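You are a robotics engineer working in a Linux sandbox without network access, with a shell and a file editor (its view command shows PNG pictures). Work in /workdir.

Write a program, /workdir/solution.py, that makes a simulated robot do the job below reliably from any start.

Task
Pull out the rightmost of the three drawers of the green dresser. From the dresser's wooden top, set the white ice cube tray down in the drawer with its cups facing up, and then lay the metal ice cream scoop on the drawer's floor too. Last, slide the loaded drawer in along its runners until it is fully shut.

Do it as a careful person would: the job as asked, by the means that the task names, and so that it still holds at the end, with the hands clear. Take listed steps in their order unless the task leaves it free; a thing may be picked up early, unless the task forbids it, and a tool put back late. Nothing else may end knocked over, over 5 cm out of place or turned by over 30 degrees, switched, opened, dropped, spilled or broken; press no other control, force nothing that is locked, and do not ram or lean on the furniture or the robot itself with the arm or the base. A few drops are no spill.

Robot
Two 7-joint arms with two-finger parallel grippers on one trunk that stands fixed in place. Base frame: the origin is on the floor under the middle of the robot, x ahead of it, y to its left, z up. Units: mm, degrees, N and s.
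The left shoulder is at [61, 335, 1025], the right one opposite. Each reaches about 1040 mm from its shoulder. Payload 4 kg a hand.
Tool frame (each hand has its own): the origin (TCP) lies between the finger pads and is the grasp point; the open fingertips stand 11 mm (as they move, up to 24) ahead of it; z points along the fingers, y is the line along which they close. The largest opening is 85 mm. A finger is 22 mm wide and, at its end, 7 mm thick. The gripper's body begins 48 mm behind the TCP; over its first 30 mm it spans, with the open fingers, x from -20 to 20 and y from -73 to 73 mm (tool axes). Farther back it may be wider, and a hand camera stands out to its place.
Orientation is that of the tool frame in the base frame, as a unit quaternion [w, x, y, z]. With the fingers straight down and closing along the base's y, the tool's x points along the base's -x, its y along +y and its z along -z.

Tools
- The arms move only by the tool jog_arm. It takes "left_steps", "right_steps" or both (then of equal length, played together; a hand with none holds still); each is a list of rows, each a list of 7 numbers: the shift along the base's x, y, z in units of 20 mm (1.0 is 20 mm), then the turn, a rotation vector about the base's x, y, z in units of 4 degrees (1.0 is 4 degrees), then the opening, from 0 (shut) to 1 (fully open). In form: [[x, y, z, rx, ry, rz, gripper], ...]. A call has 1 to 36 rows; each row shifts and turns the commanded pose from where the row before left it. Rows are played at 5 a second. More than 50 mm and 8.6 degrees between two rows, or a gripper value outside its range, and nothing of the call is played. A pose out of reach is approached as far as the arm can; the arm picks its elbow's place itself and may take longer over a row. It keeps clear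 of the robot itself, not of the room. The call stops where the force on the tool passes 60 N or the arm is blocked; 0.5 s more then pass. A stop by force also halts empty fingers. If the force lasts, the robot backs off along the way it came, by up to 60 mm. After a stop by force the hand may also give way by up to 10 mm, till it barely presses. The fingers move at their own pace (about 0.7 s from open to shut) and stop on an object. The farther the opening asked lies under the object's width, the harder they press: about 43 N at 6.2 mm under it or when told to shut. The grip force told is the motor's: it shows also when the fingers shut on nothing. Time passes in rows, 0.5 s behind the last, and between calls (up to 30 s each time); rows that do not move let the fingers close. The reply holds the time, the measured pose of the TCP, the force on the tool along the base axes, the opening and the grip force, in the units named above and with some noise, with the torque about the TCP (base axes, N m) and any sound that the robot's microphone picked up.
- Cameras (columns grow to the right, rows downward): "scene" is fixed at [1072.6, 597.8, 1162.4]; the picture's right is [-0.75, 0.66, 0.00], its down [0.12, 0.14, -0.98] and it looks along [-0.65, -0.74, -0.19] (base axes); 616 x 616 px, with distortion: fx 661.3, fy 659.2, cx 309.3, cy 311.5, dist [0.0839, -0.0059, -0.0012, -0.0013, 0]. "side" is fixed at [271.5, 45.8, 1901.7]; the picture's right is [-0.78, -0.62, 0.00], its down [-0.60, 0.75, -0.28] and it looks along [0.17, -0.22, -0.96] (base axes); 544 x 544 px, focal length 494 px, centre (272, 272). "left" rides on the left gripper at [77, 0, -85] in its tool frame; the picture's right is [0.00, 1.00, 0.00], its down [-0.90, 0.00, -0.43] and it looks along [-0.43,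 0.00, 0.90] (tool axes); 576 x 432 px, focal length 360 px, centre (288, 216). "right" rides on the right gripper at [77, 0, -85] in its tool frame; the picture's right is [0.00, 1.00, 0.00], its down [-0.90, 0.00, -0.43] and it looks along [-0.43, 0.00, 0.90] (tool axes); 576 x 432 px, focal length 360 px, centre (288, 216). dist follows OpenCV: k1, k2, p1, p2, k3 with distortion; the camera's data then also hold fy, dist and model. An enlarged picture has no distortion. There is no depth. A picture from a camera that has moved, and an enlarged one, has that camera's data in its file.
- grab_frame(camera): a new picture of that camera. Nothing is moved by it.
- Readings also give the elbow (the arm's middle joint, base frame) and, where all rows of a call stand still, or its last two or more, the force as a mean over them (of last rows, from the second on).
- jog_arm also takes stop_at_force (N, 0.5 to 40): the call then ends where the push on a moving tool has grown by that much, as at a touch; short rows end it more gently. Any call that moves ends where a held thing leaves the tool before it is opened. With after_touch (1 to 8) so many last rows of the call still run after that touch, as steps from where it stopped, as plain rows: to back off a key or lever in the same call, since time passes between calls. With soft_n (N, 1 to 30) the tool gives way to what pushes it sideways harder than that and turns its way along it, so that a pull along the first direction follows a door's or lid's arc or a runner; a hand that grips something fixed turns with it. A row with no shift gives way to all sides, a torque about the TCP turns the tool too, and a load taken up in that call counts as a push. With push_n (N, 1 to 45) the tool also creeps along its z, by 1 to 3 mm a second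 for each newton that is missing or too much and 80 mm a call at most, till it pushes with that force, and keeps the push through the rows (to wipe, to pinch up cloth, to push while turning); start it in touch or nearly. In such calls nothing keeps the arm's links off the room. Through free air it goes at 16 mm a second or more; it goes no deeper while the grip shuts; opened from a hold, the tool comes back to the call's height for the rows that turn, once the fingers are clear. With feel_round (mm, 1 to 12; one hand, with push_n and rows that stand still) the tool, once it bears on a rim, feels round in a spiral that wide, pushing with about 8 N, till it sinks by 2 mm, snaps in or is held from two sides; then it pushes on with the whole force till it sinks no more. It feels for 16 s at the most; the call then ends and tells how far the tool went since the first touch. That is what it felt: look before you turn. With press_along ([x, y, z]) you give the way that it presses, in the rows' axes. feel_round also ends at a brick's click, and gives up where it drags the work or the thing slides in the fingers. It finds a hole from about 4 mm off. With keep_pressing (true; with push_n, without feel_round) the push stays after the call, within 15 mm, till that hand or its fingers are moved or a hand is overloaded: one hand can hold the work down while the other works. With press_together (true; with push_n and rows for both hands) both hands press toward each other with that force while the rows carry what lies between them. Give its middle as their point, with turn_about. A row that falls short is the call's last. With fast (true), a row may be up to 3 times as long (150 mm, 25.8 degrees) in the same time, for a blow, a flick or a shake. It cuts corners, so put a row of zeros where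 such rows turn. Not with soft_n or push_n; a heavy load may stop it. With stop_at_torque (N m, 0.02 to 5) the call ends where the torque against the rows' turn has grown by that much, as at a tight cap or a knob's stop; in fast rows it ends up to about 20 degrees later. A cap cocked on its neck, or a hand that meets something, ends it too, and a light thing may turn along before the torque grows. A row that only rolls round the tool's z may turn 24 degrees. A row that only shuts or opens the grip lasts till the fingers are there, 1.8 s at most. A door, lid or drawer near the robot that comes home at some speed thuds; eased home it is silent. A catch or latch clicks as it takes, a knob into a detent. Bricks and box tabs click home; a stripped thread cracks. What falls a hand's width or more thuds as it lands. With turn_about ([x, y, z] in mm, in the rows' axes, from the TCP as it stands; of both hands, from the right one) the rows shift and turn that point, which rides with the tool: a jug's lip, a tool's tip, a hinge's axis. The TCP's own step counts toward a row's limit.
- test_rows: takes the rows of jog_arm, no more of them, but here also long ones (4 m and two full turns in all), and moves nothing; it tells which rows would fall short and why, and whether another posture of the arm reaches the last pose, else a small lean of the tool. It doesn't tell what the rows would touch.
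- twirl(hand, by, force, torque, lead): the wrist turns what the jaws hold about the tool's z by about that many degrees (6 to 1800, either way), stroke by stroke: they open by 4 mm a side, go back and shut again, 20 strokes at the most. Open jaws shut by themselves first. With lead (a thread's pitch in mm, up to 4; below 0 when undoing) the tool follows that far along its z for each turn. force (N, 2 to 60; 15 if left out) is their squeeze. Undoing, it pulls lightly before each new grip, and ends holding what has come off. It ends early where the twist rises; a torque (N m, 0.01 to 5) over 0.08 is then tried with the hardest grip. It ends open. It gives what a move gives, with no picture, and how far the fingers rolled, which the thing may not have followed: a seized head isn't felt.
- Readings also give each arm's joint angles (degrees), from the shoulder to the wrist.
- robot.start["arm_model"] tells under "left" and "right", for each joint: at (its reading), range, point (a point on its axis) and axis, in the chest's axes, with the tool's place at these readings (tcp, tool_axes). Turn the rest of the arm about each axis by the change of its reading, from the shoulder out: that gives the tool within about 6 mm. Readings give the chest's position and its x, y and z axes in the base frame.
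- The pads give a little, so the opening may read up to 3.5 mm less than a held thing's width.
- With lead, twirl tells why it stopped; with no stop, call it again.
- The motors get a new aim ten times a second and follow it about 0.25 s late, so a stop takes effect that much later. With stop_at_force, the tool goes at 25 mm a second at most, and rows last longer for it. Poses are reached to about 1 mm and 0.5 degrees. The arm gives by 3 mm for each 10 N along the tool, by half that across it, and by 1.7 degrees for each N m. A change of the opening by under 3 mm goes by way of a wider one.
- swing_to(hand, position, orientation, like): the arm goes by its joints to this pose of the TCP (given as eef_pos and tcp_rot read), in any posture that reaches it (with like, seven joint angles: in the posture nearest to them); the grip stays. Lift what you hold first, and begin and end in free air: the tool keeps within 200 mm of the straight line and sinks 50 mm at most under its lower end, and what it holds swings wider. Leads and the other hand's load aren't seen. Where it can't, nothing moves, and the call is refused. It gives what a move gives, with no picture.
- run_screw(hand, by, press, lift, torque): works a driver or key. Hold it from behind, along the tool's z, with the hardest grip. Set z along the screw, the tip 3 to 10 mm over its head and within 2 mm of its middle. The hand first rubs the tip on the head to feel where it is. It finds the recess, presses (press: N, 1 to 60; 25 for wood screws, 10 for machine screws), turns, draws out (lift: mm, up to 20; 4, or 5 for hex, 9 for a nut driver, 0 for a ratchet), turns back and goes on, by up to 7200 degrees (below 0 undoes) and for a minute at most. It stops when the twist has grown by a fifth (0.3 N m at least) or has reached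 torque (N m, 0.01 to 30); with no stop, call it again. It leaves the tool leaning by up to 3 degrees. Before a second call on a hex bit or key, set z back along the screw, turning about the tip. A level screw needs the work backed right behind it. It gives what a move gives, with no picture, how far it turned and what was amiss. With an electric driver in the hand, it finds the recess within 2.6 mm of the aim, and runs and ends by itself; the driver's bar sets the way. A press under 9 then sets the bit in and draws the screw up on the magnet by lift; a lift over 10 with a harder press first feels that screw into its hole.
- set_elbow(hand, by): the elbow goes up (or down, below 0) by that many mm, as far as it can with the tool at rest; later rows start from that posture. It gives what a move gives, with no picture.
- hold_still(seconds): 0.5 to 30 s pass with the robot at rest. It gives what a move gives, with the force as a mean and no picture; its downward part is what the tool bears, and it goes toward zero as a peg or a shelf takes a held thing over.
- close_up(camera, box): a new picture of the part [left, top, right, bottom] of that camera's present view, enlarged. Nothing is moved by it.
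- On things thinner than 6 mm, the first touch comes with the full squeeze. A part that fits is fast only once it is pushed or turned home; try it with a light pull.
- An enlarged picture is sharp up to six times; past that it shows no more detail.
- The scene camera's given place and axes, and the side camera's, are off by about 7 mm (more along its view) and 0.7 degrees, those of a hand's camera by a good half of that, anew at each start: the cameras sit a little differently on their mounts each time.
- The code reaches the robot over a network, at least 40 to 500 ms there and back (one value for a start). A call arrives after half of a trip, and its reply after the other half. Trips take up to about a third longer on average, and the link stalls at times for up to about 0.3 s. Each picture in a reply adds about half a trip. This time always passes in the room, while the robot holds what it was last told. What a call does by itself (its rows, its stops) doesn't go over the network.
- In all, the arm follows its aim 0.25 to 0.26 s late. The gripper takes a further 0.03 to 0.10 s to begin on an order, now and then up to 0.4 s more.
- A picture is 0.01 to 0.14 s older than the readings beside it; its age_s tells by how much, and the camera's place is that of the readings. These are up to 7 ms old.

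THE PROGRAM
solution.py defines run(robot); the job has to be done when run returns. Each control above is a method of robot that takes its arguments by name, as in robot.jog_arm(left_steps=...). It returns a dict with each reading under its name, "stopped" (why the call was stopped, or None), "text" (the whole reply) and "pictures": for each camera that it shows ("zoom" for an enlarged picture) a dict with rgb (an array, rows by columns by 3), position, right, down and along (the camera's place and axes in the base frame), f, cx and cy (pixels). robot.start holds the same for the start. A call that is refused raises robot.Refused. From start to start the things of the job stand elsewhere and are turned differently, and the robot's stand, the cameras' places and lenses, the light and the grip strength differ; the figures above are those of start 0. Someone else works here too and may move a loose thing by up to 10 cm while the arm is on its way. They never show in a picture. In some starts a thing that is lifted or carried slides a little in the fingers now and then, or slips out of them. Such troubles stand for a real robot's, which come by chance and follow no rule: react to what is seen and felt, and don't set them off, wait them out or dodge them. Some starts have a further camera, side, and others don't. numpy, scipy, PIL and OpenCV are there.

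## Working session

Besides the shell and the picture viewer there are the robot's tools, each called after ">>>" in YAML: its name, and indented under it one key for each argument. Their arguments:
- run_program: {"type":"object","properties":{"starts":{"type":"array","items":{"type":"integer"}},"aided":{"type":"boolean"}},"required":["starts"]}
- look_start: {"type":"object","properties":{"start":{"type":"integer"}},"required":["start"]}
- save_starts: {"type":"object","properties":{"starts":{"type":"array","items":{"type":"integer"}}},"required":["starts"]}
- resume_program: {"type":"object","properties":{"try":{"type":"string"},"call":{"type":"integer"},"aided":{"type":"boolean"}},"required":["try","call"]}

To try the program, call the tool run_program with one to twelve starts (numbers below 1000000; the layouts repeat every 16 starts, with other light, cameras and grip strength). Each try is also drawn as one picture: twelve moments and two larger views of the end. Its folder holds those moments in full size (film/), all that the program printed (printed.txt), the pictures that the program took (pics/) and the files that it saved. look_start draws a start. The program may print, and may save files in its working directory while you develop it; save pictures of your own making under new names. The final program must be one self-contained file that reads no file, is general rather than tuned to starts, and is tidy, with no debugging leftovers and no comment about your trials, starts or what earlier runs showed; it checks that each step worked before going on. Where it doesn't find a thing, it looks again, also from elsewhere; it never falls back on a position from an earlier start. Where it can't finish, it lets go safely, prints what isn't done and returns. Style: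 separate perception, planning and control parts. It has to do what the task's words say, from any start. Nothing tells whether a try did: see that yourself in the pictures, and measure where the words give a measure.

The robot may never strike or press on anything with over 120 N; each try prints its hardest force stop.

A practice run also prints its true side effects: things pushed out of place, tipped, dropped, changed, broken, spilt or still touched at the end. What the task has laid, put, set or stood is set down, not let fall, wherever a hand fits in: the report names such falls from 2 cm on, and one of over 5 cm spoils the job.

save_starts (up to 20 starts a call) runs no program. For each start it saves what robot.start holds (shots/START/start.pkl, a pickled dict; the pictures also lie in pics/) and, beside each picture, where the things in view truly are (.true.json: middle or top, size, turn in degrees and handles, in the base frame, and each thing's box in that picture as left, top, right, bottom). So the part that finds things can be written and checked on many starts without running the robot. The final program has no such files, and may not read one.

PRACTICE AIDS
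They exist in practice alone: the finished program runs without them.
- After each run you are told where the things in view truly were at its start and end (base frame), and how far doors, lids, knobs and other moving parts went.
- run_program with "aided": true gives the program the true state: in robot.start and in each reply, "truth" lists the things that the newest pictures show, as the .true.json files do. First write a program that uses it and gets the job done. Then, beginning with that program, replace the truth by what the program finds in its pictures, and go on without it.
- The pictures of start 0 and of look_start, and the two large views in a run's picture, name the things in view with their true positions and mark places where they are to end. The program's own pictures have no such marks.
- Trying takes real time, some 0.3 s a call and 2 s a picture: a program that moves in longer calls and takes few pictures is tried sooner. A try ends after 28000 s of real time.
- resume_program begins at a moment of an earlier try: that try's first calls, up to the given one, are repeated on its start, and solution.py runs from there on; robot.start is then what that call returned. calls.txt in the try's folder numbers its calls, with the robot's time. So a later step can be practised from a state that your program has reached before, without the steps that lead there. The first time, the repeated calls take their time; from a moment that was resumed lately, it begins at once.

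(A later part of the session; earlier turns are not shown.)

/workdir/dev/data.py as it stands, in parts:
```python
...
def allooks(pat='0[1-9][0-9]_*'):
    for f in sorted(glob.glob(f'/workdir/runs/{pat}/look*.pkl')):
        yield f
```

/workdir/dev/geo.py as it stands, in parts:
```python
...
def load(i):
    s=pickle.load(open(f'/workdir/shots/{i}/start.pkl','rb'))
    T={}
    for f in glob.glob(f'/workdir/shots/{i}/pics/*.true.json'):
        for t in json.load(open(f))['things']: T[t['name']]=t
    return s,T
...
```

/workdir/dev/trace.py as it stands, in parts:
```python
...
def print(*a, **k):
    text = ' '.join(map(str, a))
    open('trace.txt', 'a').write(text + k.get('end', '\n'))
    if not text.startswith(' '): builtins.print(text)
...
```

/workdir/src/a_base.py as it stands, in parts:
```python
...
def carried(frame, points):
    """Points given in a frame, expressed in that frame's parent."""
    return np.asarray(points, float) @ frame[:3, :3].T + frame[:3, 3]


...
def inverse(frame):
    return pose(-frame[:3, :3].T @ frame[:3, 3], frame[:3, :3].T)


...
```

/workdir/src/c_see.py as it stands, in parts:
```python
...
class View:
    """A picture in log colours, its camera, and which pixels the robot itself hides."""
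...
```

```bash
cd /workdir && cat src/e_plan.py src/f_control.py
```

```text
# ================================================================================================
# Planning: looks, grasps and paths (options are given in the base frame)
# ================================================================================================

LIFT, HOVER, KNOB_STANDOFF = 42.0, 110.0, 75.0


def rest_options(arm):
    return [Option([tool_pose((x, arm.side * y, z), -Z, turn(Z, yaw) @ Y)], abs(x - 250) / 5, None)
            for x, y, z, yaw in lattice((200, 250), [490], [1200], range(0, 360, 30))]


def look_options(dresser, lens, eye, target):
    """Poses whose camera looks at the target from near the eye, preferably upright."""
    options = []
    for offset, roll in product(lattice((-40, 0, 40), (-40, 0), (-50, 0)), range(-180, 180, 30)):
        along = unit(np.subtract(target, eye) - offset)
        camera = tool_pose(eye + offset, along, turn(along, roll) @ np.cross(along, X))
        options.append(Option([dresser @ camera @ inverse(lens)], np.abs(offset).sum() / 8 + abs(roll) / 2, None))
    return options


def greatest_travel(dresser):
    """How far the drawer can come out short of its stop and of the robot's stand."""
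    face = lattice(np.linspace(-PANEL_HALF, PANEL_HALF, 9), [PANEL_FACE], [PANEL_LOW])
    return next((travel for travel in np.arange(DRAWER_TRAVEL - 10, 0, -2)
                 if box_gaps(carried(dresser, face - travel * Y), 0, STAND_BOXES).min() > 8), 0)


def knob_pose(dresser, travel):
    return dresser @ pose(KNOB - travel * Y)


def knob_options(dresser, start, ends):
    """Ways to take the knob at one travel of the drawer and to leave it at another (the first is preferred)."""
    options = []
    for end, side, pitch, flip in product(ends, (-90, -75, -50, -25, 0, 25, 50, 75), (30, 45, 60), (1, -1)):
        tilt = turn(Y, side) @ turn(X, -pitch)
        grip = tool_pose((0, 0, 0), tilt @ Y, flip * tilt @ X)
        taken, left = knob_pose(dresser, start) @ grip, knob_pose(dresser, end) @ grip
        options.append(Option([backed(taken, KNOB_STANDOFF), taken, left, backed(left, KNOB_STANDOFF)],
                              abs(pitch - 45) / 2 + 2 * abs(end - ends[0]), (grip, end)))
    return options


Grasp = namedtuple("Grasp", "tool approach opening cost")       # tool pose and last way in, in the thing's frame


def tray_grasps():
    """The fingers go into two cups and pinch the wall between them; the hand may lean along that wall."""
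    middle = product(lattice(range(-2, 3), [0]), [(Y, 30, 0)], ((0, 22), (8, 19), (15, 14)))
    cross = product(lattice(np.arange(-2.5, 3), (-0.5, 0.5)), [(X, 20, 12)], ((0, 22), (10, 20), (20, 17), (30, 15)))
    for cups, (closing, opening, cost), (lean, depth) in [*middle, *cross]:
        for ahead, flip in product((1, -1) if lean else [1], (1, -1)):
            along, tilt = ahead * np.cross(Z, closing), np.radians(lean)
            pointing = np.sin(tilt) * along - np.cos(tilt) * Z
            inside = (depth + 11 * np.sin(tilt)) * np.tan(tilt) / 2 * along - depth * Z
            tip = np.r_[cups * CUP_PITCH, TRAY_HEIGHT] + inside
            yield Grasp(tool_pose(tip - TIP_AHEAD * pointing, pointing, flip * closing), unit(inside), opening,
                        cost + 4 * cups[0] ** 2 + 2 * (22 - depth))


def scoop_grasps():
    """The fingers take the handle near the scoop's balance, their tips just over the wood.

    Where there is little room, they open less and may take it elsewhere.
    """
    roomy = product([(-25, 44, 0)], (0, -12, 12, -25, 25, -40, 40), (0, -10, 10, -20, 20))
    tight = product([(-25, 35, 25), (-50, 35, 30), (-78, 33, 40), (5, 30, 30), (30, 28, 36)],
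                    (0, -20, 20, -40, 40), (0, -12, 12, -24, 24))
    for ((along, opening, cost), lean, roll), flip in product([*roomy, *tight], (1, -1)):
        tilt = turn(X, roll) @ turn(Y, lean)
        pointing = -tilt @ Z
        tip_height = 3 + 9 * abs(tilt[2, 0]) + (opening / 2 + 4) * abs(tilt[2, 1])
        on_axis = np.array([along, 0, 13]) + (13 - tip_height) / -pointing[2] * pointing
        yield Grasp(tool_pose(on_axis - TIP_AHEAD * pointing, pointing, flip * tilt @ Y), pointing, opening,
                    cost + lean ** 2 / 60 + roll ** 2 / 10)


GRASPS = {thing.name: sorted(grasps, key=lambda grasp: grasp.cost)
          for thing, grasps in ((TRAY, tray_grasps()), (SCOOP, scoop_grasps()))}
# Where a thing may lie across the drawer (x) and how it may be turned: the tray leaves room for the scoop.
TRAY_BERTH = 55
BERTHS = {TRAY.name: ([TRAY_BERTH], (0, 180)), SCOOP.name: (range(-140, 141, 8), (0, 90, 180, 270))}
Transfer = namedtuple("Transfer", "grasp frames stows")         # frames: the thing's poses from lifted to laid down


def in_drawer(place):
    return place[2, 3] < DRAWER_RIM


def thing_gaps(centres, radii, thing, place):
    """Each ball's distance from a thing that lies at this place."""
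    return box_gaps(carried(inverse(place), centres), radii, thing.boxes)


def hand_balls(opening):
    """Balls (tool's frame) that cover the fingers at a small opening, and then the hand."""
    fingers = [(0, side * (opening / 2 + y), z, radius) for side in (-1, 1)
               for y, z, radius in ((1, 13, 10), (3, -3, 11), (12, -20, 16))]
    return np.vstack([fingers, HAND_BALLS])


def handling_cost(grasp, stows):
    """A poor grasp may do for a short way low over the top, but counts far more on the way into the drawer."""
    return 3 * grasp.cost if stows else grasp.cost + 45


class Carrier:
    """Plans how one thing gets from where it lies into the drawer. Works in the dresser's frame."""

    def __init__(self, thing, start, travel, obstacle):
        self.thing, self.start, self.travel, self.obstacle = thing, start, travel, obstacle
        self.boxes = DRESSER_BOXES + drawer_boxes(travel)
        self.in_drawer, self.lifted = in_drawer(start), shifted(start, LIFT * Z)

    def crowding(self, grasp, frames, leaving=False):
        """The cost of the gaps round the load and round the hand, at each of these poses of the thing.

        On leaving its place, the thing may stay as close to others as it lay.
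        """
        hand = hand_balls(grasp.opening)
        radii = np.r_[self.thing.balls[:, 3], hand[:, 3]]
        centres = carried_by_each(frames, np.vstack([self.thing.balls[:, :3], carried(grasp.tool, hand[:, :3])]))
        gaps = np.minimum(box_gaps(centres, radii, self.boxes), thing_gaps(centres, radii, *self.obstacle))
        if leaving:
            own = gaps[:, :len(self.thing.balls)]
            own += max(0, 2 * LEAST_GAP - own[0].min())
        return crowding(gaps[:, :-len(HAND_BALLS)].min(1)) + crowding(gaps[:, -len(HAND_BALLS):].min(1))

    def ways_into_drawer(self, grasp):
        """(cost, poses): down through the opening, on at a low level to where there is most room, and down."""
        across, turns = BERTHS[self.thing.name]
        front = DRAWER_FRONT - self.travel
        for yaw in turns:
            spots = lattice(across, np.arange(front + 30, 0, 6), [yaw])
            costs = (self.crowding(grasp, level_poses(spots, DRAWER_FLOOR))
                     + 0.03 * np.abs(spots[:, 1] - front / 2) + 0.05 * np.abs(spots[:, 0] - across[0]))
            if not np.isfinite(costs.min()):
                continue
            goal = spots[costs.argmin()]
            changes = lattice((0, -30 * np.sign(goal[0])), range(-72, 25, 6), range(-60, 61, 20))
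            entering = 0.05 * np.abs(changes[:, :2]).sum(1) + 0.1 * np.abs(changes[:, 2])
            worst = np.zeros(len(changes))
            for z in np.linspace(TOP_Z, DRAWER_FLOOR + LIFT, 12):
                left = np.isfinite(worst)
                if left.any():
                    worst[left] = np.maximum(worst[left], self.crowding(grasp, level_poses(goal + changes[left], z)))
            for sense in (-1, 0, 1):
                chosen = np.where(np.sign(changes[:, 2]) == sense, entering + worst, np.inf)
                if np.isfinite(chosen.min()):
                    entry = level_poses(goal + changes[[chosen.argmin()]], DRAWER_FLOOR + LIFT)[0]
                    laid = level_poses(goal[None], DRAWER_FLOOR)[0]
                    yield (costs.min() + chosen.min()) / 2, [shifted(entry, (TOP_Z - DRAWER_FLOOR) * Z), entry,
                                                             shifted(laid, LIFT * Z), laid]

    def ways_within_drawer(self, grasp):
        """(cost, poses): for a thing that lies in the drawer already, low over the floor to a better place."""
        here = np.r_[self.start[:2, 3], yaw_of(self.start)]
        if self.thing is TRAY:
            spots = lattice([TRAY_BERTH], np.arange(DRAWER_FRONT + 60 - self.travel, 0, 6), [180 * round(here[2] / 180)])
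        else:
            spots = here + lattice(range(-180, 181, 15), range(-90, 91, 15), range(-90, 91, 15))
        efforts = 0.1 * np.abs(spots - here).sum(1)
        costs = self.crowding(grasp, level_poses(spots, DRAWER_FLOOR)) + efforts
        for k in np.argsort(costs)[:12:4]:
            if np.isfinite(costs[k]):
                laid = level_poses(spots[[k]], DRAWER_FLOOR)[0]
                yield costs[k], [shifted(laid, (self.lifted[2, 3] - DRAWER_FLOOR) * Z)] * 3 + [laid]

    def ways_to_front(self, grasp):
        """(cost, poses): to a free place at the top's front, from where it can be taken afresh."""
        for yaw in range(0, 360, 45):
            spots = lattice(range(-140, 141, 40), (80, 110, 140), [yaw])
            costs = (self.crowding(grasp, level_poses(spots, TOP_Z + 14)) / 2
                     + 0.1 * np.linalg.norm(spots[:, :2] - (20, 80), axis=1))
            if np.isfinite(costs.min()):
                laid = level_poses(spots[[costs.argmin()]], TOP_Z)[0]
                yield costs.min() - 6 + abs(wrapped(yaw, 180)) / 6, [shifted(laid, LIFT * Z)] * 3 + [laid]

    def approach(self, grasp):
        """The tool's poses on its way in: where the swing ends, where it looks, where it grasps."""
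        taken = self.start @ grasp.tool
        hover = shifted(backed(taken, HOVER), -Y * np.clip(taken[1, 3] - 150, 0, 40))
        return [backed(hover, 130 * self.in_drawer), hover, taken]

    def options(self, grasp, stows, dresser):
        """Options with this grasp that end in the drawer, or else at the top's front."""
        hand = hand_balls(grasp.opening)
        room = thing_gaps(carried(self.start @ grasp.tool, hand[:, :3]), hand[:, 3], *self.obstacle).min()
        taking = self.crowding(grasp, self.lifted[None], True)[0] + crowding(room + LEAST_GAP)
        if not np.isfinite(taking):
            return
        ways = self.ways_within_drawer if self.in_drawer else self.ways_into_drawer if stows else self.ways_to_front
        for cost, ending in ways(grasp):
            drawn = shifted(self.lifted, (ending[0] - self.lifted)[:3, 3] * [0.3, 0.6, 0])
            frames = [self.lifted, drawn, *ending]
            legs = [np.array([a, *between(a, b, int(max(apart(a, b) / [20, 8])) + 1)]) for a, b in zip(frames, frames[1:-1])]
            if all(np.isfinite(self.crowding(grasp, leg, leg is legs[0])).all() for leg in legs):
                path = [dresser @ tool for tool in self.approach(grasp) + [frame @ grasp.tool for frame in frames]]
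                cost += handling_cost(grasp, stows) + taking / 2 + apart(drawn, ending[0])[1] / 20
                yield Option(path, cost, Transfer(grasp, frames, stows))

    def plan(self, dresser, arms, may_stage):
        """Straight into the drawer if a good grasp allows it, or else, if it may, to the top's front first."""
        grasps = [grasp for grasp in GRASPS[self.thing.name]
                  if any(room.arm.reaches(dresser @ self.start @ grasp.tool) for _, room, _ in arms.values())]
        endings = [True, False] if may_stage and not self.in_drawer else [True]
        kinds = sorted(product(grasps, endings), key=lambda kind: handling_cost(*kind))
        best = None
        for first in range(0, len(kinds), 12):
            if best is None or handling_cost(*kinds[first]) + 20 < best.cost:
                options = [option for kind in kinds[first:first + 12] for option in self.options(*kind, dresser)]
                best = choose_plan(options, arms, best)
        return best


# ================================================================================================
# Control
# ================================================================================================

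class Hand:
    """One arm with its gripper and its camera."""

    def __init__(self, robot, readings, name):
        self.robot, self.readings, self.name = robot, readings, name
        self.arm = Arm(robot.start, name)
        self.aim, self.opening = self.tool, FULL_OPENING        # what it was last told
        self.trail = []                                         # where it has been since its last swing
        self.rest = None
        picture = robot.start["pictures"][name]
        self.mount = calibrate_camera(picture, self.tool, self.width)
        self.lens = inverse(self.tool) @ View(picture).camera

    @property
    def tool(self):
        w, x, y, z = self.readings[self.name + "_tcp_rot"]
        return pose(self.readings[self.name + "_eef_pos"], Rotation.from_quat([x, y, z, w]).as_matrix())

    @property
    def angles(self):
        return np.array(self.readings[self.name + "_joint angles"])

    @property
    def width(self):
        return self.readings[self.name + "_gripper_width"]

    def balls(self, angles=None):
        centres, radii = self.arm.balls((self.angles if angles is None else angles)[None])
        return centres[0], radii

    def call(self, control, **arguments):
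        """Use one of the robot's controls; tells whether it ran to its end."""
        try:
            self.readings.update(control(**arguments))
        except self.robot.Refused as refusal:
            print(f"The {self.name} arm refused a move: {refusal}")
            return False
        return not self.readings["stopped"]

    def jog(self, rows, **how):
        rows = [[*map(float, row), self.opening / FULL_OPENING] for row in rows]
        return all(self.call(self.robot.jog_arm, **{self.name + "_steps": rows[first:first + 36]}, **how)
                   for first in range(0, len(rows), 36))

    def move(self, goal, touch=7.0, step=12.0, **how):
        """Go straight to the pose, but stop at a touch of so many N; tells whether it got there."""
        if apart(self.aim, goal).max() < 0.1:
            return True
        shift, spin = difference(self.aim, goal)
        count = int(max(apart(self.aim, goal) / [step, 4])) + 1
        self.trail.append(self.aim)
        ran = self.jog([np.r_[shift / 20, spin / 4] / count] * count, stop_at_force=touch, **how)
        arrived = ran and (apart(self.tool, goal) < [6, 2.5]).all()
        self.aim = goal if arrived and "soft_n" not in how else self.tool
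        return arrived

    def go(self, goal, **how):
        if not self.move(goal, **how) and (apart(self.tool, goal) > [4, 2]).any():
            raise Trouble(f"the {self.name} hand was held up")

    def grip(self, opening):
        self.opening = opening
        self.jog([np.zeros(6)])

    def swing(self, route):
        """Go through these postures, in stretches short enough to stay close to the way that was checked."""
        self.trail = []
        for posture in route:
            count = int(np.abs(posture - self.angles).max() / 30) + 1
            for stop in np.linspace(self.angles, posture, count + 1)[1:]:
                goal = self.arm.forward(stop[None])[0][0]
                x, y, z, w = Rotation.from_matrix(goal[:3, :3]).as_quat().tolist()
                ran = self.call(self.robot.swing_to, hand=self.name, position=goal[:3, 3].tolist(),
                                orientation=[w, x, y, z], like=stop.tolist())
                self.aim = goal if ran else self.tool
                astray = np.abs(self.angles - stop).max() > 45 or np.abs(self.balls()[0] - self.balls(stop)[0]).max() > 50
                if astray or not ran:
                    self.arm.barred.append(stop)
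                    raise Trouble(f"the {self.name} arm did not swing as planned")

    def picture(self):
        return self.robot.grab_frame(camera=self.name)["pictures"][self.name]

    def holds(self, thing):
        return thing.grip_widths[0] < self.width < thing.grip_widths[1]

    def set_down(self, thing, height):
        """Lower the held thing until it rests, with the tool at about this height; tells whether it does.

        If it has slid in the fingers and touches early with one end, it is pressed level.
        """
        self.move(shifted(self.aim, (height - 8 - self.aim[2, 3]) * Z), touch=4, step=4)
        if self.holds(thing) and 5 < self.tool[2, 3] - height < thing.sag:
            self.jog([np.zeros(6)] * 12, push_n=18, press_along=[0, 0, -1])
            self.aim = self.tool
        return self.tool[2, 3] - height < 15

    def withdraw(self):
        """Take the empty hand up from where it let go, out of the drawer the way it came, and clear of the top."""
        trail, self.trail = self.trail, []
        self.move(shifted(self.aim, 36 * Z))
        for place in reversed(trail):
            if self.aim[2, 3] < TOP_Z + 40 and place[2, 3] > self.aim[2, 3] - 3:
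                self.move(place)
        rise = TOP_Z + 130 - self.aim[2, 3]
        if rise > 0:
            self.move(backed(self.aim, min(rise, 80)))
        self.grip(FULL_OPENING)
```

```bash
cd /workdir && cat src/d_kin.py; cat dev/lib.py dev/data.py dev/trace.py dev/build.sh
```

```text
# ================================================================================================
# Planning: the arms and the room
# ================================================================================================

class Arm:
    """Kinematics and outline of one arm. All methods work on many postures at once."""

    def __init__(self, start, hand):
        model = start["arm_model"][hand]
        chest = pose(start["chest position"], np.transpose(start["chest axes"]))
        self.side = 1 if hand == "left" else -1
        self.barred = []        # postures that the arm would not swing to
        self.low, self.high = np.transpose(model["range"])
        self.reference = np.array(model["at"])
        self.points = carried(chest, model["point"])
        self.axes = np.array([unit(chest[:3, :3] @ axis) for axis in model["axis"]])
        self.tool = chest @ pose(model["tcp"], Rotation.from_matrix(np.transpose(model["tool_axes"])).as_matrix())
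        tools, joints, axes = self.forward(np.zeros((1, 7)))
        self.upright = tools[0, :3, :3]
        self.senses = np.sign(np.sum(axes[0] * [Z, Y, Z, Y, Z, Y, Z], axis=1))
        self.shoulder = np.array([*joints[0, 0, :2], joints[0, 1, 2]])
        self.lengths = np.diff([*joints[0, 1::2, 2], tools[0, 2, 3]])

    def forward(self, angles):
        """Tool poses, and a point on and the direction of each joint's axis."""
        change = np.radians(angles - self.reference)[..., None, None]
        frame = np.tile(np.eye(4), (len(angles), 1, 1))
        joints, axes = [], []
        for k, (point, axis) in enumerate(zip(self.points, self.axes)):
            joints.append(frame[:, :3, :3] @ point + frame[:, :3, 3])
            axes.append(frame[:, :3, :3] @ axis)
            cross = np.cross(np.eye(3), axis)
            frame[:, :3, :3] = frame[:, :3, :3] @ (np.eye(3) + np.sin(change[:, k]) * cross
                                                   + (1 - np.cos(change[:, k])) * (cross @ cross))
            frame[:, :3, 3] = joints[-1] - frame[:, :3, :3] @ point
        return frame @ self.tool, np.stack(joints, 1), np.stack(axes, 1)

    def follow(self, angles, goals, rounds=3):
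        """The nearest postures that reach the goals, as the arm itself goes, and what is missing (mm)."""
        lever = 300.0
        for remaining in range(rounds, -1, -1):
            tools, joints, axes = self.forward(angles)
            spin = np.cross(tools[:, :3, :3], goals[..., :3, :3], axis=-2).sum(-1) / 2
            error = np.hstack([(goals[..., :3, 3] - tools[:, :3, 3]) / lever, spin])
            if not remaining:
                return angles, lever * np.linalg.norm(error, axis=1)
            rates = np.concatenate([np.cross(axes, tools[:, None, :3, 3] - joints) / lever, axes], 2)
            gram = rates.transpose(0, 2, 1) @ rates + 1e-3 * np.eye(6)
            angles = angles + np.degrees(rates @ np.linalg.solve(gram, error[..., None]))[..., 0]

    def postures(self, goal):
        """Postures that reach the goal: the elbow all round its circle, shoulder and wrist either way."""
        upper, fore, hand = self.lengths
        reach = goal[:3, 3] - hand * goal[:3, 2] - self.shoulder
        cosine = (reach @ reach - upper ** 2 - fore ** 2) / (2 * upper * fore)
        if abs(cosine) >= 1:
            return np.empty((0, 7))
        bend = np.arccos(cosine)
        lead = np.arctan2(fore * np.sin(bend), upper + fore * cosine)
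        first = Rotation.from_euler("ZY", [np.arctan2(reach[1], reach[0]), np.arccos(unit(reach)[2]) - lead])
        shoulders = Rotation.from_rotvec(np.radians(np.arange(-115, 120, 15))[:, None] * unit(reach)) * first
        wrists = (shoulders * Rotation.from_rotvec(bend * Y)).inv() * Rotation.from_matrix(goal[:3, :3] @ self.upright.T)
        either = [[e, e * [1, -1, 1] + [180, 0, 180]] for e in (r.as_euler("ZYZ", True) for r in (shoulders, wrists))]
        elbow = np.full((len(shoulders), 1), np.degrees(bend))
        angles = wrapped(np.vstack([np.hstack([s, elbow, w]) for s, w in product(*either)]) * self.senses)
        angles, missing = self.follow(angles, goal)
        return angles[(missing < 1) & (self.slack(angles) > 0)]

    def slack(self, angles):
        """Degrees left to the nearest joint limit or to a stretched elbow."""
        return np.minimum(np.minimum(angles - self.low, self.high - angles).min(-1), angles[..., 3] - 10)

    def balls(self, angles):
        """Centres and radii of balls that cover the links, the hand and the fingers, in that order."""
        tools, joints, _ = self.forward(angles)
        hand = np.vstack([HAND_BALLS, FINGER_BALLS])
        links = [joints[:, a] + share * (joints[:, b] - joints[:, a]) for a, b, share, _ in LINK_BALLS]
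        return (np.hstack([np.stack(links, 1), carried_by_each(tools, hand[:, :3])]),
                np.r_[[ball[3] for ball in LINK_BALLS], hand[:, 3]])

    def reaches(self, goal):
        wrist = goal[:3, 3] - self.lengths[2] * goal[:3, 2]
        return np.linalg.norm(wrist - self.shoulder) < self.lengths[:2].sum()


def box_gaps(centres, radii, boxes):
    """Each ball's distance from the nearest of the boxes (rows of x, x, y, y, z, z limits); far ones are left out."""
    columns = np.ascontiguousarray(centres.reshape(-1, 3).T, np.float32)
    horizon = np.max(radii) + 2 * ROUTE_GAP
    least, most = columns.min(1, initial=np.inf)[:, None] - horizon, columns.max(1, initial=-np.inf)[:, None] + horizon
    squares = np.full(columns.shape[1], horizon ** 2, np.float32)
    for low, high in np.float32(boxes).reshape(-1, 3, 2, 1).transpose(0, 2, 1, 3):
        if (low < most).all() and (high > least).all():
            squares = np.minimum(squares, ((columns - columns.clip(low, high)) ** 2).sum(0))
    return np.sqrt(squares).reshape(centres.shape[:-1]) - radii


def ball_gaps(centres, radii, others, other_radii):
    """Each ball's distance from the nearest of the other balls."""
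    squares = ((centres ** 2).sum(-1)[..., None] + (others ** 2).sum(-1)[..., None, :]
               - 2 * centres @ np.swapaxes(others, -1, -2))
    return (np.sqrt(np.abs(squares)) - other_radii).min(-1) - radii


def crowding(gaps):
    """The cost of coming this close to something."""
    return np.where(gaps > LEAST_GAP, 0.08 * np.maximum(25 - gaps, 0) ** 2, np.inf)


class Room:
    """What one arm has to keep clear of: the dresser, the robot's stand, the other arm and itself.

    The elbow also stays on its own side of the trunk.
    """

    def __init__(self, arm, dresser, travel, other_arm):
        self.arm, self.dresser, self.other_arm = arm, dresser, other_arm
        self.boxes = [*DRESSER_BOXES, THINGS_BOX, *drawer_boxes(travel)]

    def gaps(self, angles):
        """The gap round each of the arm's balls in each posture."""
        centres, radii = self.arm.balls(angles)
        own, hand = ball_gaps(centres, radii, *self.other_arm), slice(LINKS.stop, None)
        own[:, 2:] = np.minimum(own[:, 2:], box_gaps(centres[:, 2:], radii[2:], STAND_BOXES))
        own[:, hand] = np.minimum(own[:, hand], ball_gaps(centres[:, hand], radii[hand], centres[:, :3], radii[:3]))
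        own[:, ELBOW] = np.minimum(own[:, ELBOW], self.arm.side * centres[:, ELBOW, 1] - SELF_GAP)
        for posture in self.arm.barred:
            own[:, ELBOW] = np.minimum(own[:, ELBOW], 2 * joint_distance(angles, posture))
        return np.minimum(own - SELF_GAP, box_gaps(carried(inverse(self.dresser), centres), radii, self.boxes))


def joint_distance(a, b):
    return np.linalg.norm((a - b) * [1.5, 1.5, 1.2, 1.2, 0.7, 0.7, 0.5], axis=-1)


def find_route(room, start, goal):
    """Postures that lead from start to goal through free air, or None."""
    def clear(a, b):
        count = int(np.abs(b - a).max() / 4) + 2
        steps = a[:, None] + np.linspace(0, 1, count)[:, None] * (b - a)[:, None]
        gaps = room.gaps(steps.reshape(-1, 7)).min(1).reshape(len(a), count)
        away = np.minimum(joint_distance(steps, start) / 3 + end_gaps[0], joint_distance(steps, goal) / 3 + end_gaps[1])
        return (gaps >= np.minimum(away - 2, ROUTE_GAP)).all(1)

    end_gaps = room.gaps(np.array([start, goal])).min(1)
    if clear(start[None], goal[None])[0]:
        return [goal]
    random = np.random.default_rng(0)
    for spread in (15, 30, 50):
        vias = start + random.random((300, 1)) * (goal - start) + random.normal(0, spread, (300, 7))
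        vias = vias[(room.arm.slack(vias) > 3) & (room.gaps(vias).min(1) > ROUTE_GAP)]
        vias = vias[np.argsort(joint_distance(vias, start) + joint_distance(vias, goal))[:80]]
        if not len(vias):
            continue
        out, back = clear(np.tile(start, (len(vias), 1)), vias), clear(vias, np.tile(goal, (len(vias), 1)))
        if (out & back).any():
            return [vias[out & back][0], goal]
        pairs = np.array(list(product(vias[out][:10], vias[back][:10])))
        if len(pairs):
            linked = pairs[clear(pairs[:, 0], pairs[:, 1])]
            if len(linked):
                return [*linked[0], goal]
    return None


Option = namedtuple("Option", "path cost detail")       # tool poses, how little it is liked, what it is for
Plan = namedtuple("Plan", "hand option route cost")     # the route leads to the path's first pose


def rate_options(room, options, present):
    """(cost, option, first posture) of each way to go along one of the paths, which are of equal length."""
    arm = room.arm
    options = [option for option in options if all(map(arm.reaches, option.path))]
    found = [arm.postures(option.path[0]) for option in options]
    if not sum(map(len, found)):
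        return []
    angles, which = np.vstack(found), np.repeat(np.arange(len(options)), [len(f) for f in found])
    free = room.gaps(angles).min(1) > SWING_GAP
    angles, which = angles[free], which[free]
    first, slack, gap = angles, np.full(len(angles), 20.0), np.full(len(angles), np.inf)
    for leg in range(len(options[0].path)):
        ends = [(option.path[max(leg - 1, 0)], option.path[leg]) for option in options]
        count = int(np.max([apart(a, b) / [40, 10] for a, b in ends])) + 1
        for goals in np.stack([between(a, b, count) for a, b in ends], 1):
            if not len(angles):
                return []
            angles, missing = arm.follow(angles, goals[which], 2)
            gaps = room.gaps(angles)
            slack, gap = np.minimum(slack, arm.slack(angles)), np.minimum(gap, gaps[:, LINKS].min(1) - 5)
            good = (missing < 2) & (slack > LEAST_SLACK) & (gap > LEAST_GAP) & (gaps[:, NOT_FINGERS].min(1) > LEAST_GAP)
            angles, which, first, slack, gap = angles[good], which[good], first[good], slack[good], gap[good]
    costs = (np.array([option.cost for option in options])[which] + 0.1 * (20 - slack) ** 2 + crowding(gap)
             + 0.06 * joint_distance(first, present))
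    return [(cost, options[k], posture) for cost, k, posture in zip(costs, which, first)]


def choose_plan(options, arms, best=None):
    """The cheapest plan among the options, or the best so far.

    arms gives for each hand its posture, the room for the option's path and the room for the way there.
    """
    options = sorted(options, key=lambda option: option.cost)
    for first in range(0, len(options), 30):
        for hand, (present, path_room, route_room) in arms.items():
            batch = [option for option in options[first:first + 30] if best is None or option.cost + 10 < best.cost]
            for cost, option, posture in sorted(rate_options(path_room, batch, present), key=lambda rated: rated[0])[:4]:
                if best is not None and cost >= best.cost:
                    break
                route = find_route(route_room, present, posture)
                if route:
                    best = Plan(hand, option, route, cost)
    return best
import sys,os,time,pickle,json,glob; sys.path.insert(0,'/workdir/dev')
from geo import load,frame,loadpic
from mont import mont
exec(''.join(open(f'/workdir/src/{n}.py').read() for n in ('a_base','b_model','c_see','d_kin','e_plan')))
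np.set_printoptions(precision=1,suppress=True,linewidth=200)
STARTS=sorted(map(int,os.listdir('/workdir/shots')))
def toolof(s,h):
    q=s[h+'_tcp_rot']; return pose(s[h+'_eef_pos'],Rotation.from_quat([*q[1:],q[0]]).as_matrix())
def mkview(s,c,pic,arms,mount=np.eye(4)):
    v=View(pic,mount)
    for h in ('left','right'):
        cs,r=arms[h].balls(np.array([s[h+'_joint angles']])); n=len(LINK_BALLS)-1 if h==c else None
        v.hide_balls(cs[0,:n],r[:n])
    if c in arms: v.hide_fingers(toolof(s,c),s[c+'_gripper_width'])
    return v
def shown(v):
    im=(np.exp(v.colours)-10).clip(0,255).astype('u1')[...,::-1].copy(); im[v.hidden>0,0]=255; return im
def dots(im,v,P,col=(0,255,255),s=1):
    for u in v.pixels(P): cv2.circle(im,(int((u[0]+.5)*s),int((u[1]+.5)*s)),1,col,-1)
def setup(i,cams=('left','right')):
    s,T=load(i); h,a,u=frame(T); D=level_pose(h[0],h[1],0,-135); arms={h:Arm(s,h) for h in ('left','right')}
    M=pickle.load(open('/workdir/dev/mounts.pkl','rb'))[i]
    V={c:mkview(s,c,s['pictures'][c],arms,M[c] if M.get(c) is not None else np.eye(4)) for c in cams}
    return s,T,D,arms,V
def lookview(path):
    L=pickle.load(open(path,'rb')); d=os.path.dirname(path); M=pickle.load(open(d+'/model.pkl','rb'))
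    arms={h:Arm(M,h) for h in ('left','right')}
    return L,mkview(L['readings'],L['camera'],L['picture'],arms,L['mount'] if L['mount'] is not None else np.eye(4))
from lib import *
def truthpose(L,th):
    for t in L['truth'] or []:
        if t['name']==th.name: return inverse(L['dresser'])@level_pose(*t['centre'][:2],920 if t['foot_top_z'][0]>850 else 688,t['yaw'])
def allooks(pat='0[1-9][0-9]_*'):
    for f in sorted(glob.glob(f'/workdir/runs/{pat}/look*.pkl')):
        yield f


# ---- development tracing (not part of the final program)
import pickle, time, traceback
np.set_printoptions(precision=1, suppress=True, linewidth=200)
_J = {}
import builtins
def print(*a, **k):
    text = ' '.join(map(str, a))
    open('trace.txt', 'a').write(text + k.get('end', '\n'))
    if not text.startswith(' '): builtins.print(text)
def _D(T):
    j = _J.get('job'); T = inverse(j.dresser) @ T if j and j.dresser is not None else T
    return T[:3, 3]
def _sp(f): return None if f is None else np.r_[f[:3, 3], yaw_of(f)]
def _truth(rep):
    for t in rep.get('truth') or []:
        if t['name'].startswith('ice') and _J.get('job') and _J['job'].dresser is not None:
            print('         truth', t['name'][-5:], _sp(inverse(_J['job'].dresser) @ level_pose(*t['centre'][:2], t['foot_top_z'][0], t['yaw'])), 'tilt', t['tilt'], 'z', t['centre'][2], *([] if not t.get('handles') else ['hz', t['handles'][0][2]]))
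        if 'now' in t: pass
class _Proxy:
    def __init__(s, r): s.r = r; s.n = 0; s.start = r.start; s.Refused = r.Refused; s.last = None
    def __getattr__(s, name):
        def f(**k):
            s.n += 1
            try: rep = getattr(s.r, name)(**k); s.last = rep
            except s.Refused:
                print('      [%d] REFUSED' % s.n, name, np.array(k.get('like', [])), 'from', np.array(_J['job'].readings[k.get('hand', 'left') + '_joint angles'])); raise
            if name == 'swing_to':
                dq = np.array(rep[k['hand'] + '_joint angles']) - k['like']
                extra = [l[:200] for l in rep['text'].split('\n') if l.strip() and not l.startswith(('left_', 'right_', 'time_s', 'chest', 'left joints', 'right joints'))]
                if np.abs(dq).max() > 14 or extra: print('      [%d] swing like' % s.n, np.array(k['like']), 'dq', dq, extra)
            if name == 'grab_frame':
                j = _J['job']; h = j.hands.get(k['camera'])
                print('  [%d] picture' % s.n, k['camera'], (inverse(h.tool) @ View(rep['pictures'][h.name]).camera)[:3, 3] if h else ''); _truth(rep)
                pickle.dump(dict(readings={a: b for a, b in j.readings.items() if a not in ('pictures', 'text')}, camera=k['camera'], picture=rep['pictures'][k['camera']],
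                                 mount=h.mount if h else None, dresser=j.dresser, travel=j.travel, places=dict(j.places), truth=rep.get('truth')), open('look%03d.pkl' % s.n, 'wb'))
            return rep
        return f
def _wrap(cls, name, show):
    old = getattr(cls, name) if isinstance(cls, type) else cls[name]
    def new(*a, **k):
        t0 = time.process_time(); r = old(*a, **k); text = show(r, *a, **k)
        if text: print(text + (' (cpu %.0f)' % (time.process_time() - t0) if time.process_time() - t0 > 2 else ''))
        return r
    if isinstance(cls, type): setattr(cls, name, new)
    else: cls[name] = new
def _state(h):
    r = h.readings; extra = [l[:130] for l in r['text'].split('\n') if l.strip() and not l.startswith(('left_', 'right_', 'time_s', 'chest', 'left joints', 'right joints'))]
    return '  [%d] t%.0f %s %s F%s w%.1f %s' % (h.robot.n, r['time_s'], h.name[0], _D(h.tool), np.array(r[h.name + '_wrist_force']), h.width, ' | '.join(extra))
_wrap(Hand, 'move', lambda r, h, goal, *a, **k: _state(h) + ' move %s off%s' % ('ok' if r else 'SHORT', apart(h.tool, goal)))
_wrap(Hand, 'grip', lambda r, h, o: _state(h) + ' grip %d' % o)
_wrap(Hand, 'swing', lambda r, h, route: _state(h) + ' swing x%d dq %.1f' % (len(route), np.abs(h.angles - route[-1]).max()))
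_wrap(Job, 'spot', lambda r, j, v, th, su: '      spot %s z%d -> %s' % (th.name[-5:], su.z, _sp(j.places[th.name]) if r else None))
_wrap(Hand, 'set_down', lambda r, h, th, z: _state(h) + ' set_down %s high %.1f' % (r, h.tool[2, 3] - z))
_wrap(Job, 'see_knob', lambda r, j, h: '      knob %s' % _D(r))
_wrap(Job, 'get_ready', lambda r, j: '      dresser %s' % _sp(j.dresser))
def _desc(p, *a):
    if p is None: return '      PLAN none'
    t = p.option.detail; g = t.grasp; f = t.frames
    return '      PLAN %s cost %.0f %s g%.0f tcp%s lean%s closing %s entry%s goal%s' % (p.hand, p.cost, 'DRAWER' if t.stows else 'stage', g.cost, g.tool[:2, 3].round(), np.degrees(np.arcsin(g.tool[:2, 2])).round(), 'xy'[np.abs(g.tool[:2, 1]).argmax()], _sp(f[3]), _sp(f[-1]))
_wrap(Carrier, 'plan', _desc)
_wrap(globals(), 'settle', lambda r, v, th, f: '         settle %s %s met %.2f close %.2f share %.2f' % (th.name[-5:], _sp(inverse(_J['job'].dresser) @ r[0]), r[1], *[x[0] for x in likeness(v, th, r[0][None])[1:]]))
_init = Job.__init__
def _init2(s, robot): _J['job'] = s; s.dresser = None; _init(s, robot)
Job.__init__ = _init2
_run = run
def run(robot):
    pickle.dump({k: robot.start[k] for k in ('arm_model', 'chest position', 'chest axes')}, open('model.pkl', 'wb'))
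    try: _run(_Proxy(robot))
    except Exception: print('CRASH', traceback.format_exc())
#!/bin/bash
cd /workdir
cat src/[a-g]_*.py > solution.py
[ "$1" = trace ] && cat dev/trace.py >> solution.py
python3 -c "import ast;ast.parse(open('solution.py').read())" && wc -l solution.py
```

```bash
cd /workdir && cat dev/p2.py dev/e1.py dev/raw.py dev/dr.py dev/drop.py dev/mkdrop.sh; ls runs
```

```text
from p1 import *
def rest(x,y,yaw,tray):
    s=np.linspace(-88,88,23); com=-10
    f=level_pose(x,y,688,yaw); P=carried(inverse(tray)@f,np.c_[s,0*s,0*s])
    h=32.*((np.abs(P[:,0])<133)&(np.abs(P[:,1])<50)); sl=np.linspace(-.4,.4,33)
    z=(h[None]-sl[:,None]*(s-com)).max(1); k=z.argmin()
    return f@pose((0,0,z[k]-sl[k]*com),turn(Y,-np.degrees(np.arctan(sl[k])))), h.max()>0
def job(a):
    i,seed=a; s,T,D,arms,V=setup(i,()); q=rests(s,D,arms); tr=greatest_travel(D); R=np.random.default_rng(seed); out=[]
    tray=level_pose(57,-104 if tr>250 else -72,688,0)
    while len(out)<8:
        x,y,yaw=R.normal(-70,70),R.normal(-80,45),R.uniform(-180,180)
        f,on=rest(x,y,yaw,tray); B=carried(f,SCOOP.balls[:,:3])
        if box_gaps(B,SCOOP.balls[:,3],drawer_boxes(tr)).min()<0 or abs(x)>200 or y<58-tr or (on and R.random()<.8): continue
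        t0=time.time(); p=Carrier(SCOOP,f,tr,(TRAY,tray)).plan(D,mk(arms,q,D,tr,tr),True)
        out.append((p is not None,on,'%d (%.0f %.0f %.0f %.0f) %s t%.0f'%(i,x,y,f[2,3]-688,yaw,desc(p)[:95],time.time()-t0)))
    return out
if __name__=='__main__':
    with mp.Pool(2) as pool: R=sum(pool.map(job,[(i,i) for i in map(int,sys.argv[1:])],1),[])
    for ok,on,t in R:
        if not ok: print('on ' if on else 'floor',t)
    for on in (0,1): print(on,sum(r[0] for r in R if r[1]==on),sum(r[1]==on for r in R))
    print('time',np.percentile([float(r[2].split('t')[-1]) for r in R],[50,90,100]))
from data import *
import multiprocessing as mp
def prep(L,v,th,su,tr=None):
    w=v.of_surface(L['dresser'],su,DRESSER_BOXES+drawer_boxes(L['travel']))
    if th is SCOOP and tr is not None: w.hide_shape(carried(L['dresser']@tr,TRAY_CORNERS))
    return w
def one(f):
    L,v=lookview(f); D=L['dresser']; rows=[]
    if L['readings'][L['camera']+'_eef_pos'][2]<900: return rows
    T={th.name:truthpose(L,th) for th in (TRAY,SCOOP)}
    for th in (TRAY,SCOOP):
        for su in (TOP,drawer_floor(L['travel'])):
            w=prep(L,v,th,su,T[TRAY.name]); t=T[th.name]
            if t is not None and abs(t[2,3]-su.z)>20: t=None
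            def rec(kind,g):
                g,met=settle(w,th,g); ev,cl,sh=likeness(w,th,g[None]); riv=likeness(w,th,g@level_poses(np.array([(30,0,0),(-30,0,0),(0,0,th.period/2)]),0))[1].max()
                e=None
                if t is not None: d=inverse(t)@inverse(D)@g; e=np.r_[d[:2,3],wrapped(yaw_of(d),th.period)]
                rows.append(dict(f=f[14:-4],th=th.name[-5:],z=su.z,kind=kind,met=met,cl=cl[0],sh=sh[0],ev=ev[0],riv=riv,err=e,tsh=0 if t is None else likeness(w,th,(D@t)[None])[2][0]))
            t0=time.time(); g=search_surface(w,th,D,su)
            if g is not None: rec('free',g); rows[-1]['t']=time.time()-t0
            if t is not None: rec('exp',D@t@level_pose(4,-3,0,2))
    return rows
if __name__=='__main__':
    with mp.Pool(2) as p: R=sum(p.map(one,list(allooks(*sys.argv[1:])),4),[])
    pickle.dump(R,open('/tmp/e1.pkl','wb')); print(len(R))
from lib import *
# raw.py run/n ... : raw pictures
out=[]
for f in sys.argv[1:]:
    r,n=f.split('/'); L=pickle.load(open(glob.glob(f'/workdir/runs/{r}/look{int(n):03d}.pkl')[0],'rb'))
    im=np.ascontiguousarray(L['picture']['rgb'][...,2::-1]).copy(); cv2.putText(im,f,(5,20),0,.6,(0,255,255),1); out.append(im)
while len(out)%2: out.append(out[0]*0)
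cv2.imwrite('/tmp/k.png',np.vstack([np.hstack(out[i:i+2]) for i in range(0,len(out),2)]))
import re,sys,glob,os
out=[]
for d in sorted(glob.glob('/workdir/runs/'+sys.argv[1]+'*')):
    t=open(d+'/trace.txt').read(); print('==',d[14:])
    for part in t.split('Trouble: DROP')[1:]:
        n=re.findall(r'\[(\d+)\] picture',part); out.append(f'{d[14:]}/{n[4]}')
        L=part.split('\n'); seen=[]
        for l in L:
            if ('truth scoop' in l and not seen) or 'PLAN' in l or 'Trouble' in l or l.endswith('grip 0') and 'w4' not in l or 'set_down' in l: seen.append(l); print(re.sub(r'stopped in.*lies|\s+',' ',l)[:130])
os.system('python3 raw.py '+' '.join(out)); 
import cv2; im=cv2.imread('/tmp/k.png'); T=[im[r:r+432,c:c+576][0:330,40:540] for r in range(0,im.shape[0],432) for c in (0,576)][:len(out)]
import numpy as np
while len(T)%3: T.append(T[0]*0)
cv2.imwrite('/tmp/k.png',np.vstack([np.hstack(T[i:i+3]) for i in range(0,len(T),3)]))

# ---- practice harness: drop the scoop in the drawer, look, take it again
_R = np.random.default_rng(int(abs(time.time()) * 10) % 100000); _DROPS = [%(n)d]; _USE_TRUTH = %(truth)d
_carry = Job.carry
def _drop_carry(job, hand, thing, grasp, frames):
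    if thing is SCOOP and _DROPS[0] > 0 and in_drawer(frames[-1]):
        _DROPS[0] -= 1
        if in_drawer(frames[0]):
            hand.move(job.dresser @ frames[0] @ grasp.tool); hand.move(job.dresser @ frames[-2] @ grasp.tool)
            hand.move(backed(hand.aim, 70))
        else:
            for f in frames[:3]: hand.move(job.dresser @ f @ grasp.tool)
        hand.move(shifted(hand.aim, job.dresser[:3, 0] * (_R.uniform(-110, 30) - _D(hand.aim)[0])))
        hand.grip(60); hand.robot.hold_still(seconds=2)
        job.places[thing.name] = inverse(job.dresser) @ hand.tool @ inverse(grasp.tool); _J['dropped'] = 1
        raise Trouble('DROP')
    return _carry(job, hand, thing, grasp, frames)
Job.carry = _drop_carry
def _true_place(job):
    for t in job.robot.last.get('truth') or []:
        if 'scoop' in t['name']:
            c, h = np.array(t['centre']), np.array(t['handles'][0])
            if abs(c[2] - 700.5) < 1.5: return inverse(job.dresser) @ level_pose(*c[:2], 688, t['yaw'])
            f = pose(c, turn(Z, t['yaw']) @ turn(Y, -np.degrees(np.arcsin(unit(c - h)[2])))) @ pose(-13 * Z)
            return inverse(job.dresser) @ f
_spot = Job.spot
def _truth_spot(job, view, thing, surface):
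    if thing is SCOOP and surface.z < 800 and view is not None:
        if _J.pop('dropped', 0):
            for l in drawer_lookouts(job.travel)[::-1]: job.look(l)
        f = _true_place(job)
        if f is None: return False
        job.places[thing.name] = f; return True
    return _spot(job, view, thing, surface)
if _USE_TRUTH: Job.spot = _truth_spot
#!/bin/bash
/workdir/dev/build.sh trace; python3 -c "
print(open('/workdir/dev/drop.py').read().replace('%(n)d','$1').replace('%(truth)d','$2'))" >> /workdir/solution.py
002_start0
003_start0
004_start0
005_start0
006_start0
007_start0
010_start0
011_start0
012_start1
012_start2
012_start3
012_start4
012_start5
012_start6
013_start10
013_start11
013_start12
013_start13
013_start14
013_start15
013_start4
013_start7
013_start8
013_start9
014_start7
015_start4
016_start4
017_start10
017_start12
017_start15
017_start16
017_start17
017_start18
017_start19
017_start7
018_start15
019_start23
019_start32
019_start37
019_start38
020_start23
021_start32
021_start34
021_start37
021_start38
021_start41
021_start45
```

```bash
cd /workdir/dev && cat > s0.py <<'E'
from data import *
rows=[]
for f in allooks('0[12][0-9]_*'):
    L=pickle.load(open(f,'rb'))
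    sc=[t for t in L['truth'] or [] if 'scoop' in t['name']]
    cam=inverse(L['dresser'])@View(L['picture']).camera
    if L['travel']>100 and sc and sc[0]['centre'][2]<850:
        t=sc[0]; rows.append((f[14:-4],carried(inverse(L['dresser']),t['centre']).round(),t['tilt'],cam[:3,3].round()))
print(len(rows))
from collections import Counter
print(Counter(r[0].split('/')[0] for r in rows))
print(sc[0] if sc else t)
E
python3 s0.py; python3 dr.py 021 > /dev/null
```

```text
211
Counter({'017_start15': 45, '021_start38': 37, '021_start34': 13, '019_start23': 12, '021_start32': 10, '018_start15': 7, '021_start37': 7, '021_start41': 7, '021_start45': 7, '019_start32': 6, '019_start37': 6, '019_start38': 6, '020_start23': 6, '011_start0': 3, '012_start1': 3, '012_start2': 2, '012_start3': 2, '012_start4': 2, '012_start5': 2, '012_start6': 2, '013_start11': 2, '013_start13': 2, '013_start14': 2, '013_start4': 2, '013_start8': 2, '013_start9': 2, '017_start10': 2, '017_start12': 2, '017_start16': 2, '017_start17': 2, '017_start18': 2, '017_start19': 2, '017_start7': 2})
{'name': 'ice cream scoop', 'centre': [738.0, -389.0, 700.0], 'size': [190.0, 48.0, 26.0], 'yaw': -141.0, 'tilt': 178, 'foot_top_z': [684.0, 716.0], 'handles': [[771.0, -362.0, 701.0]]}
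```

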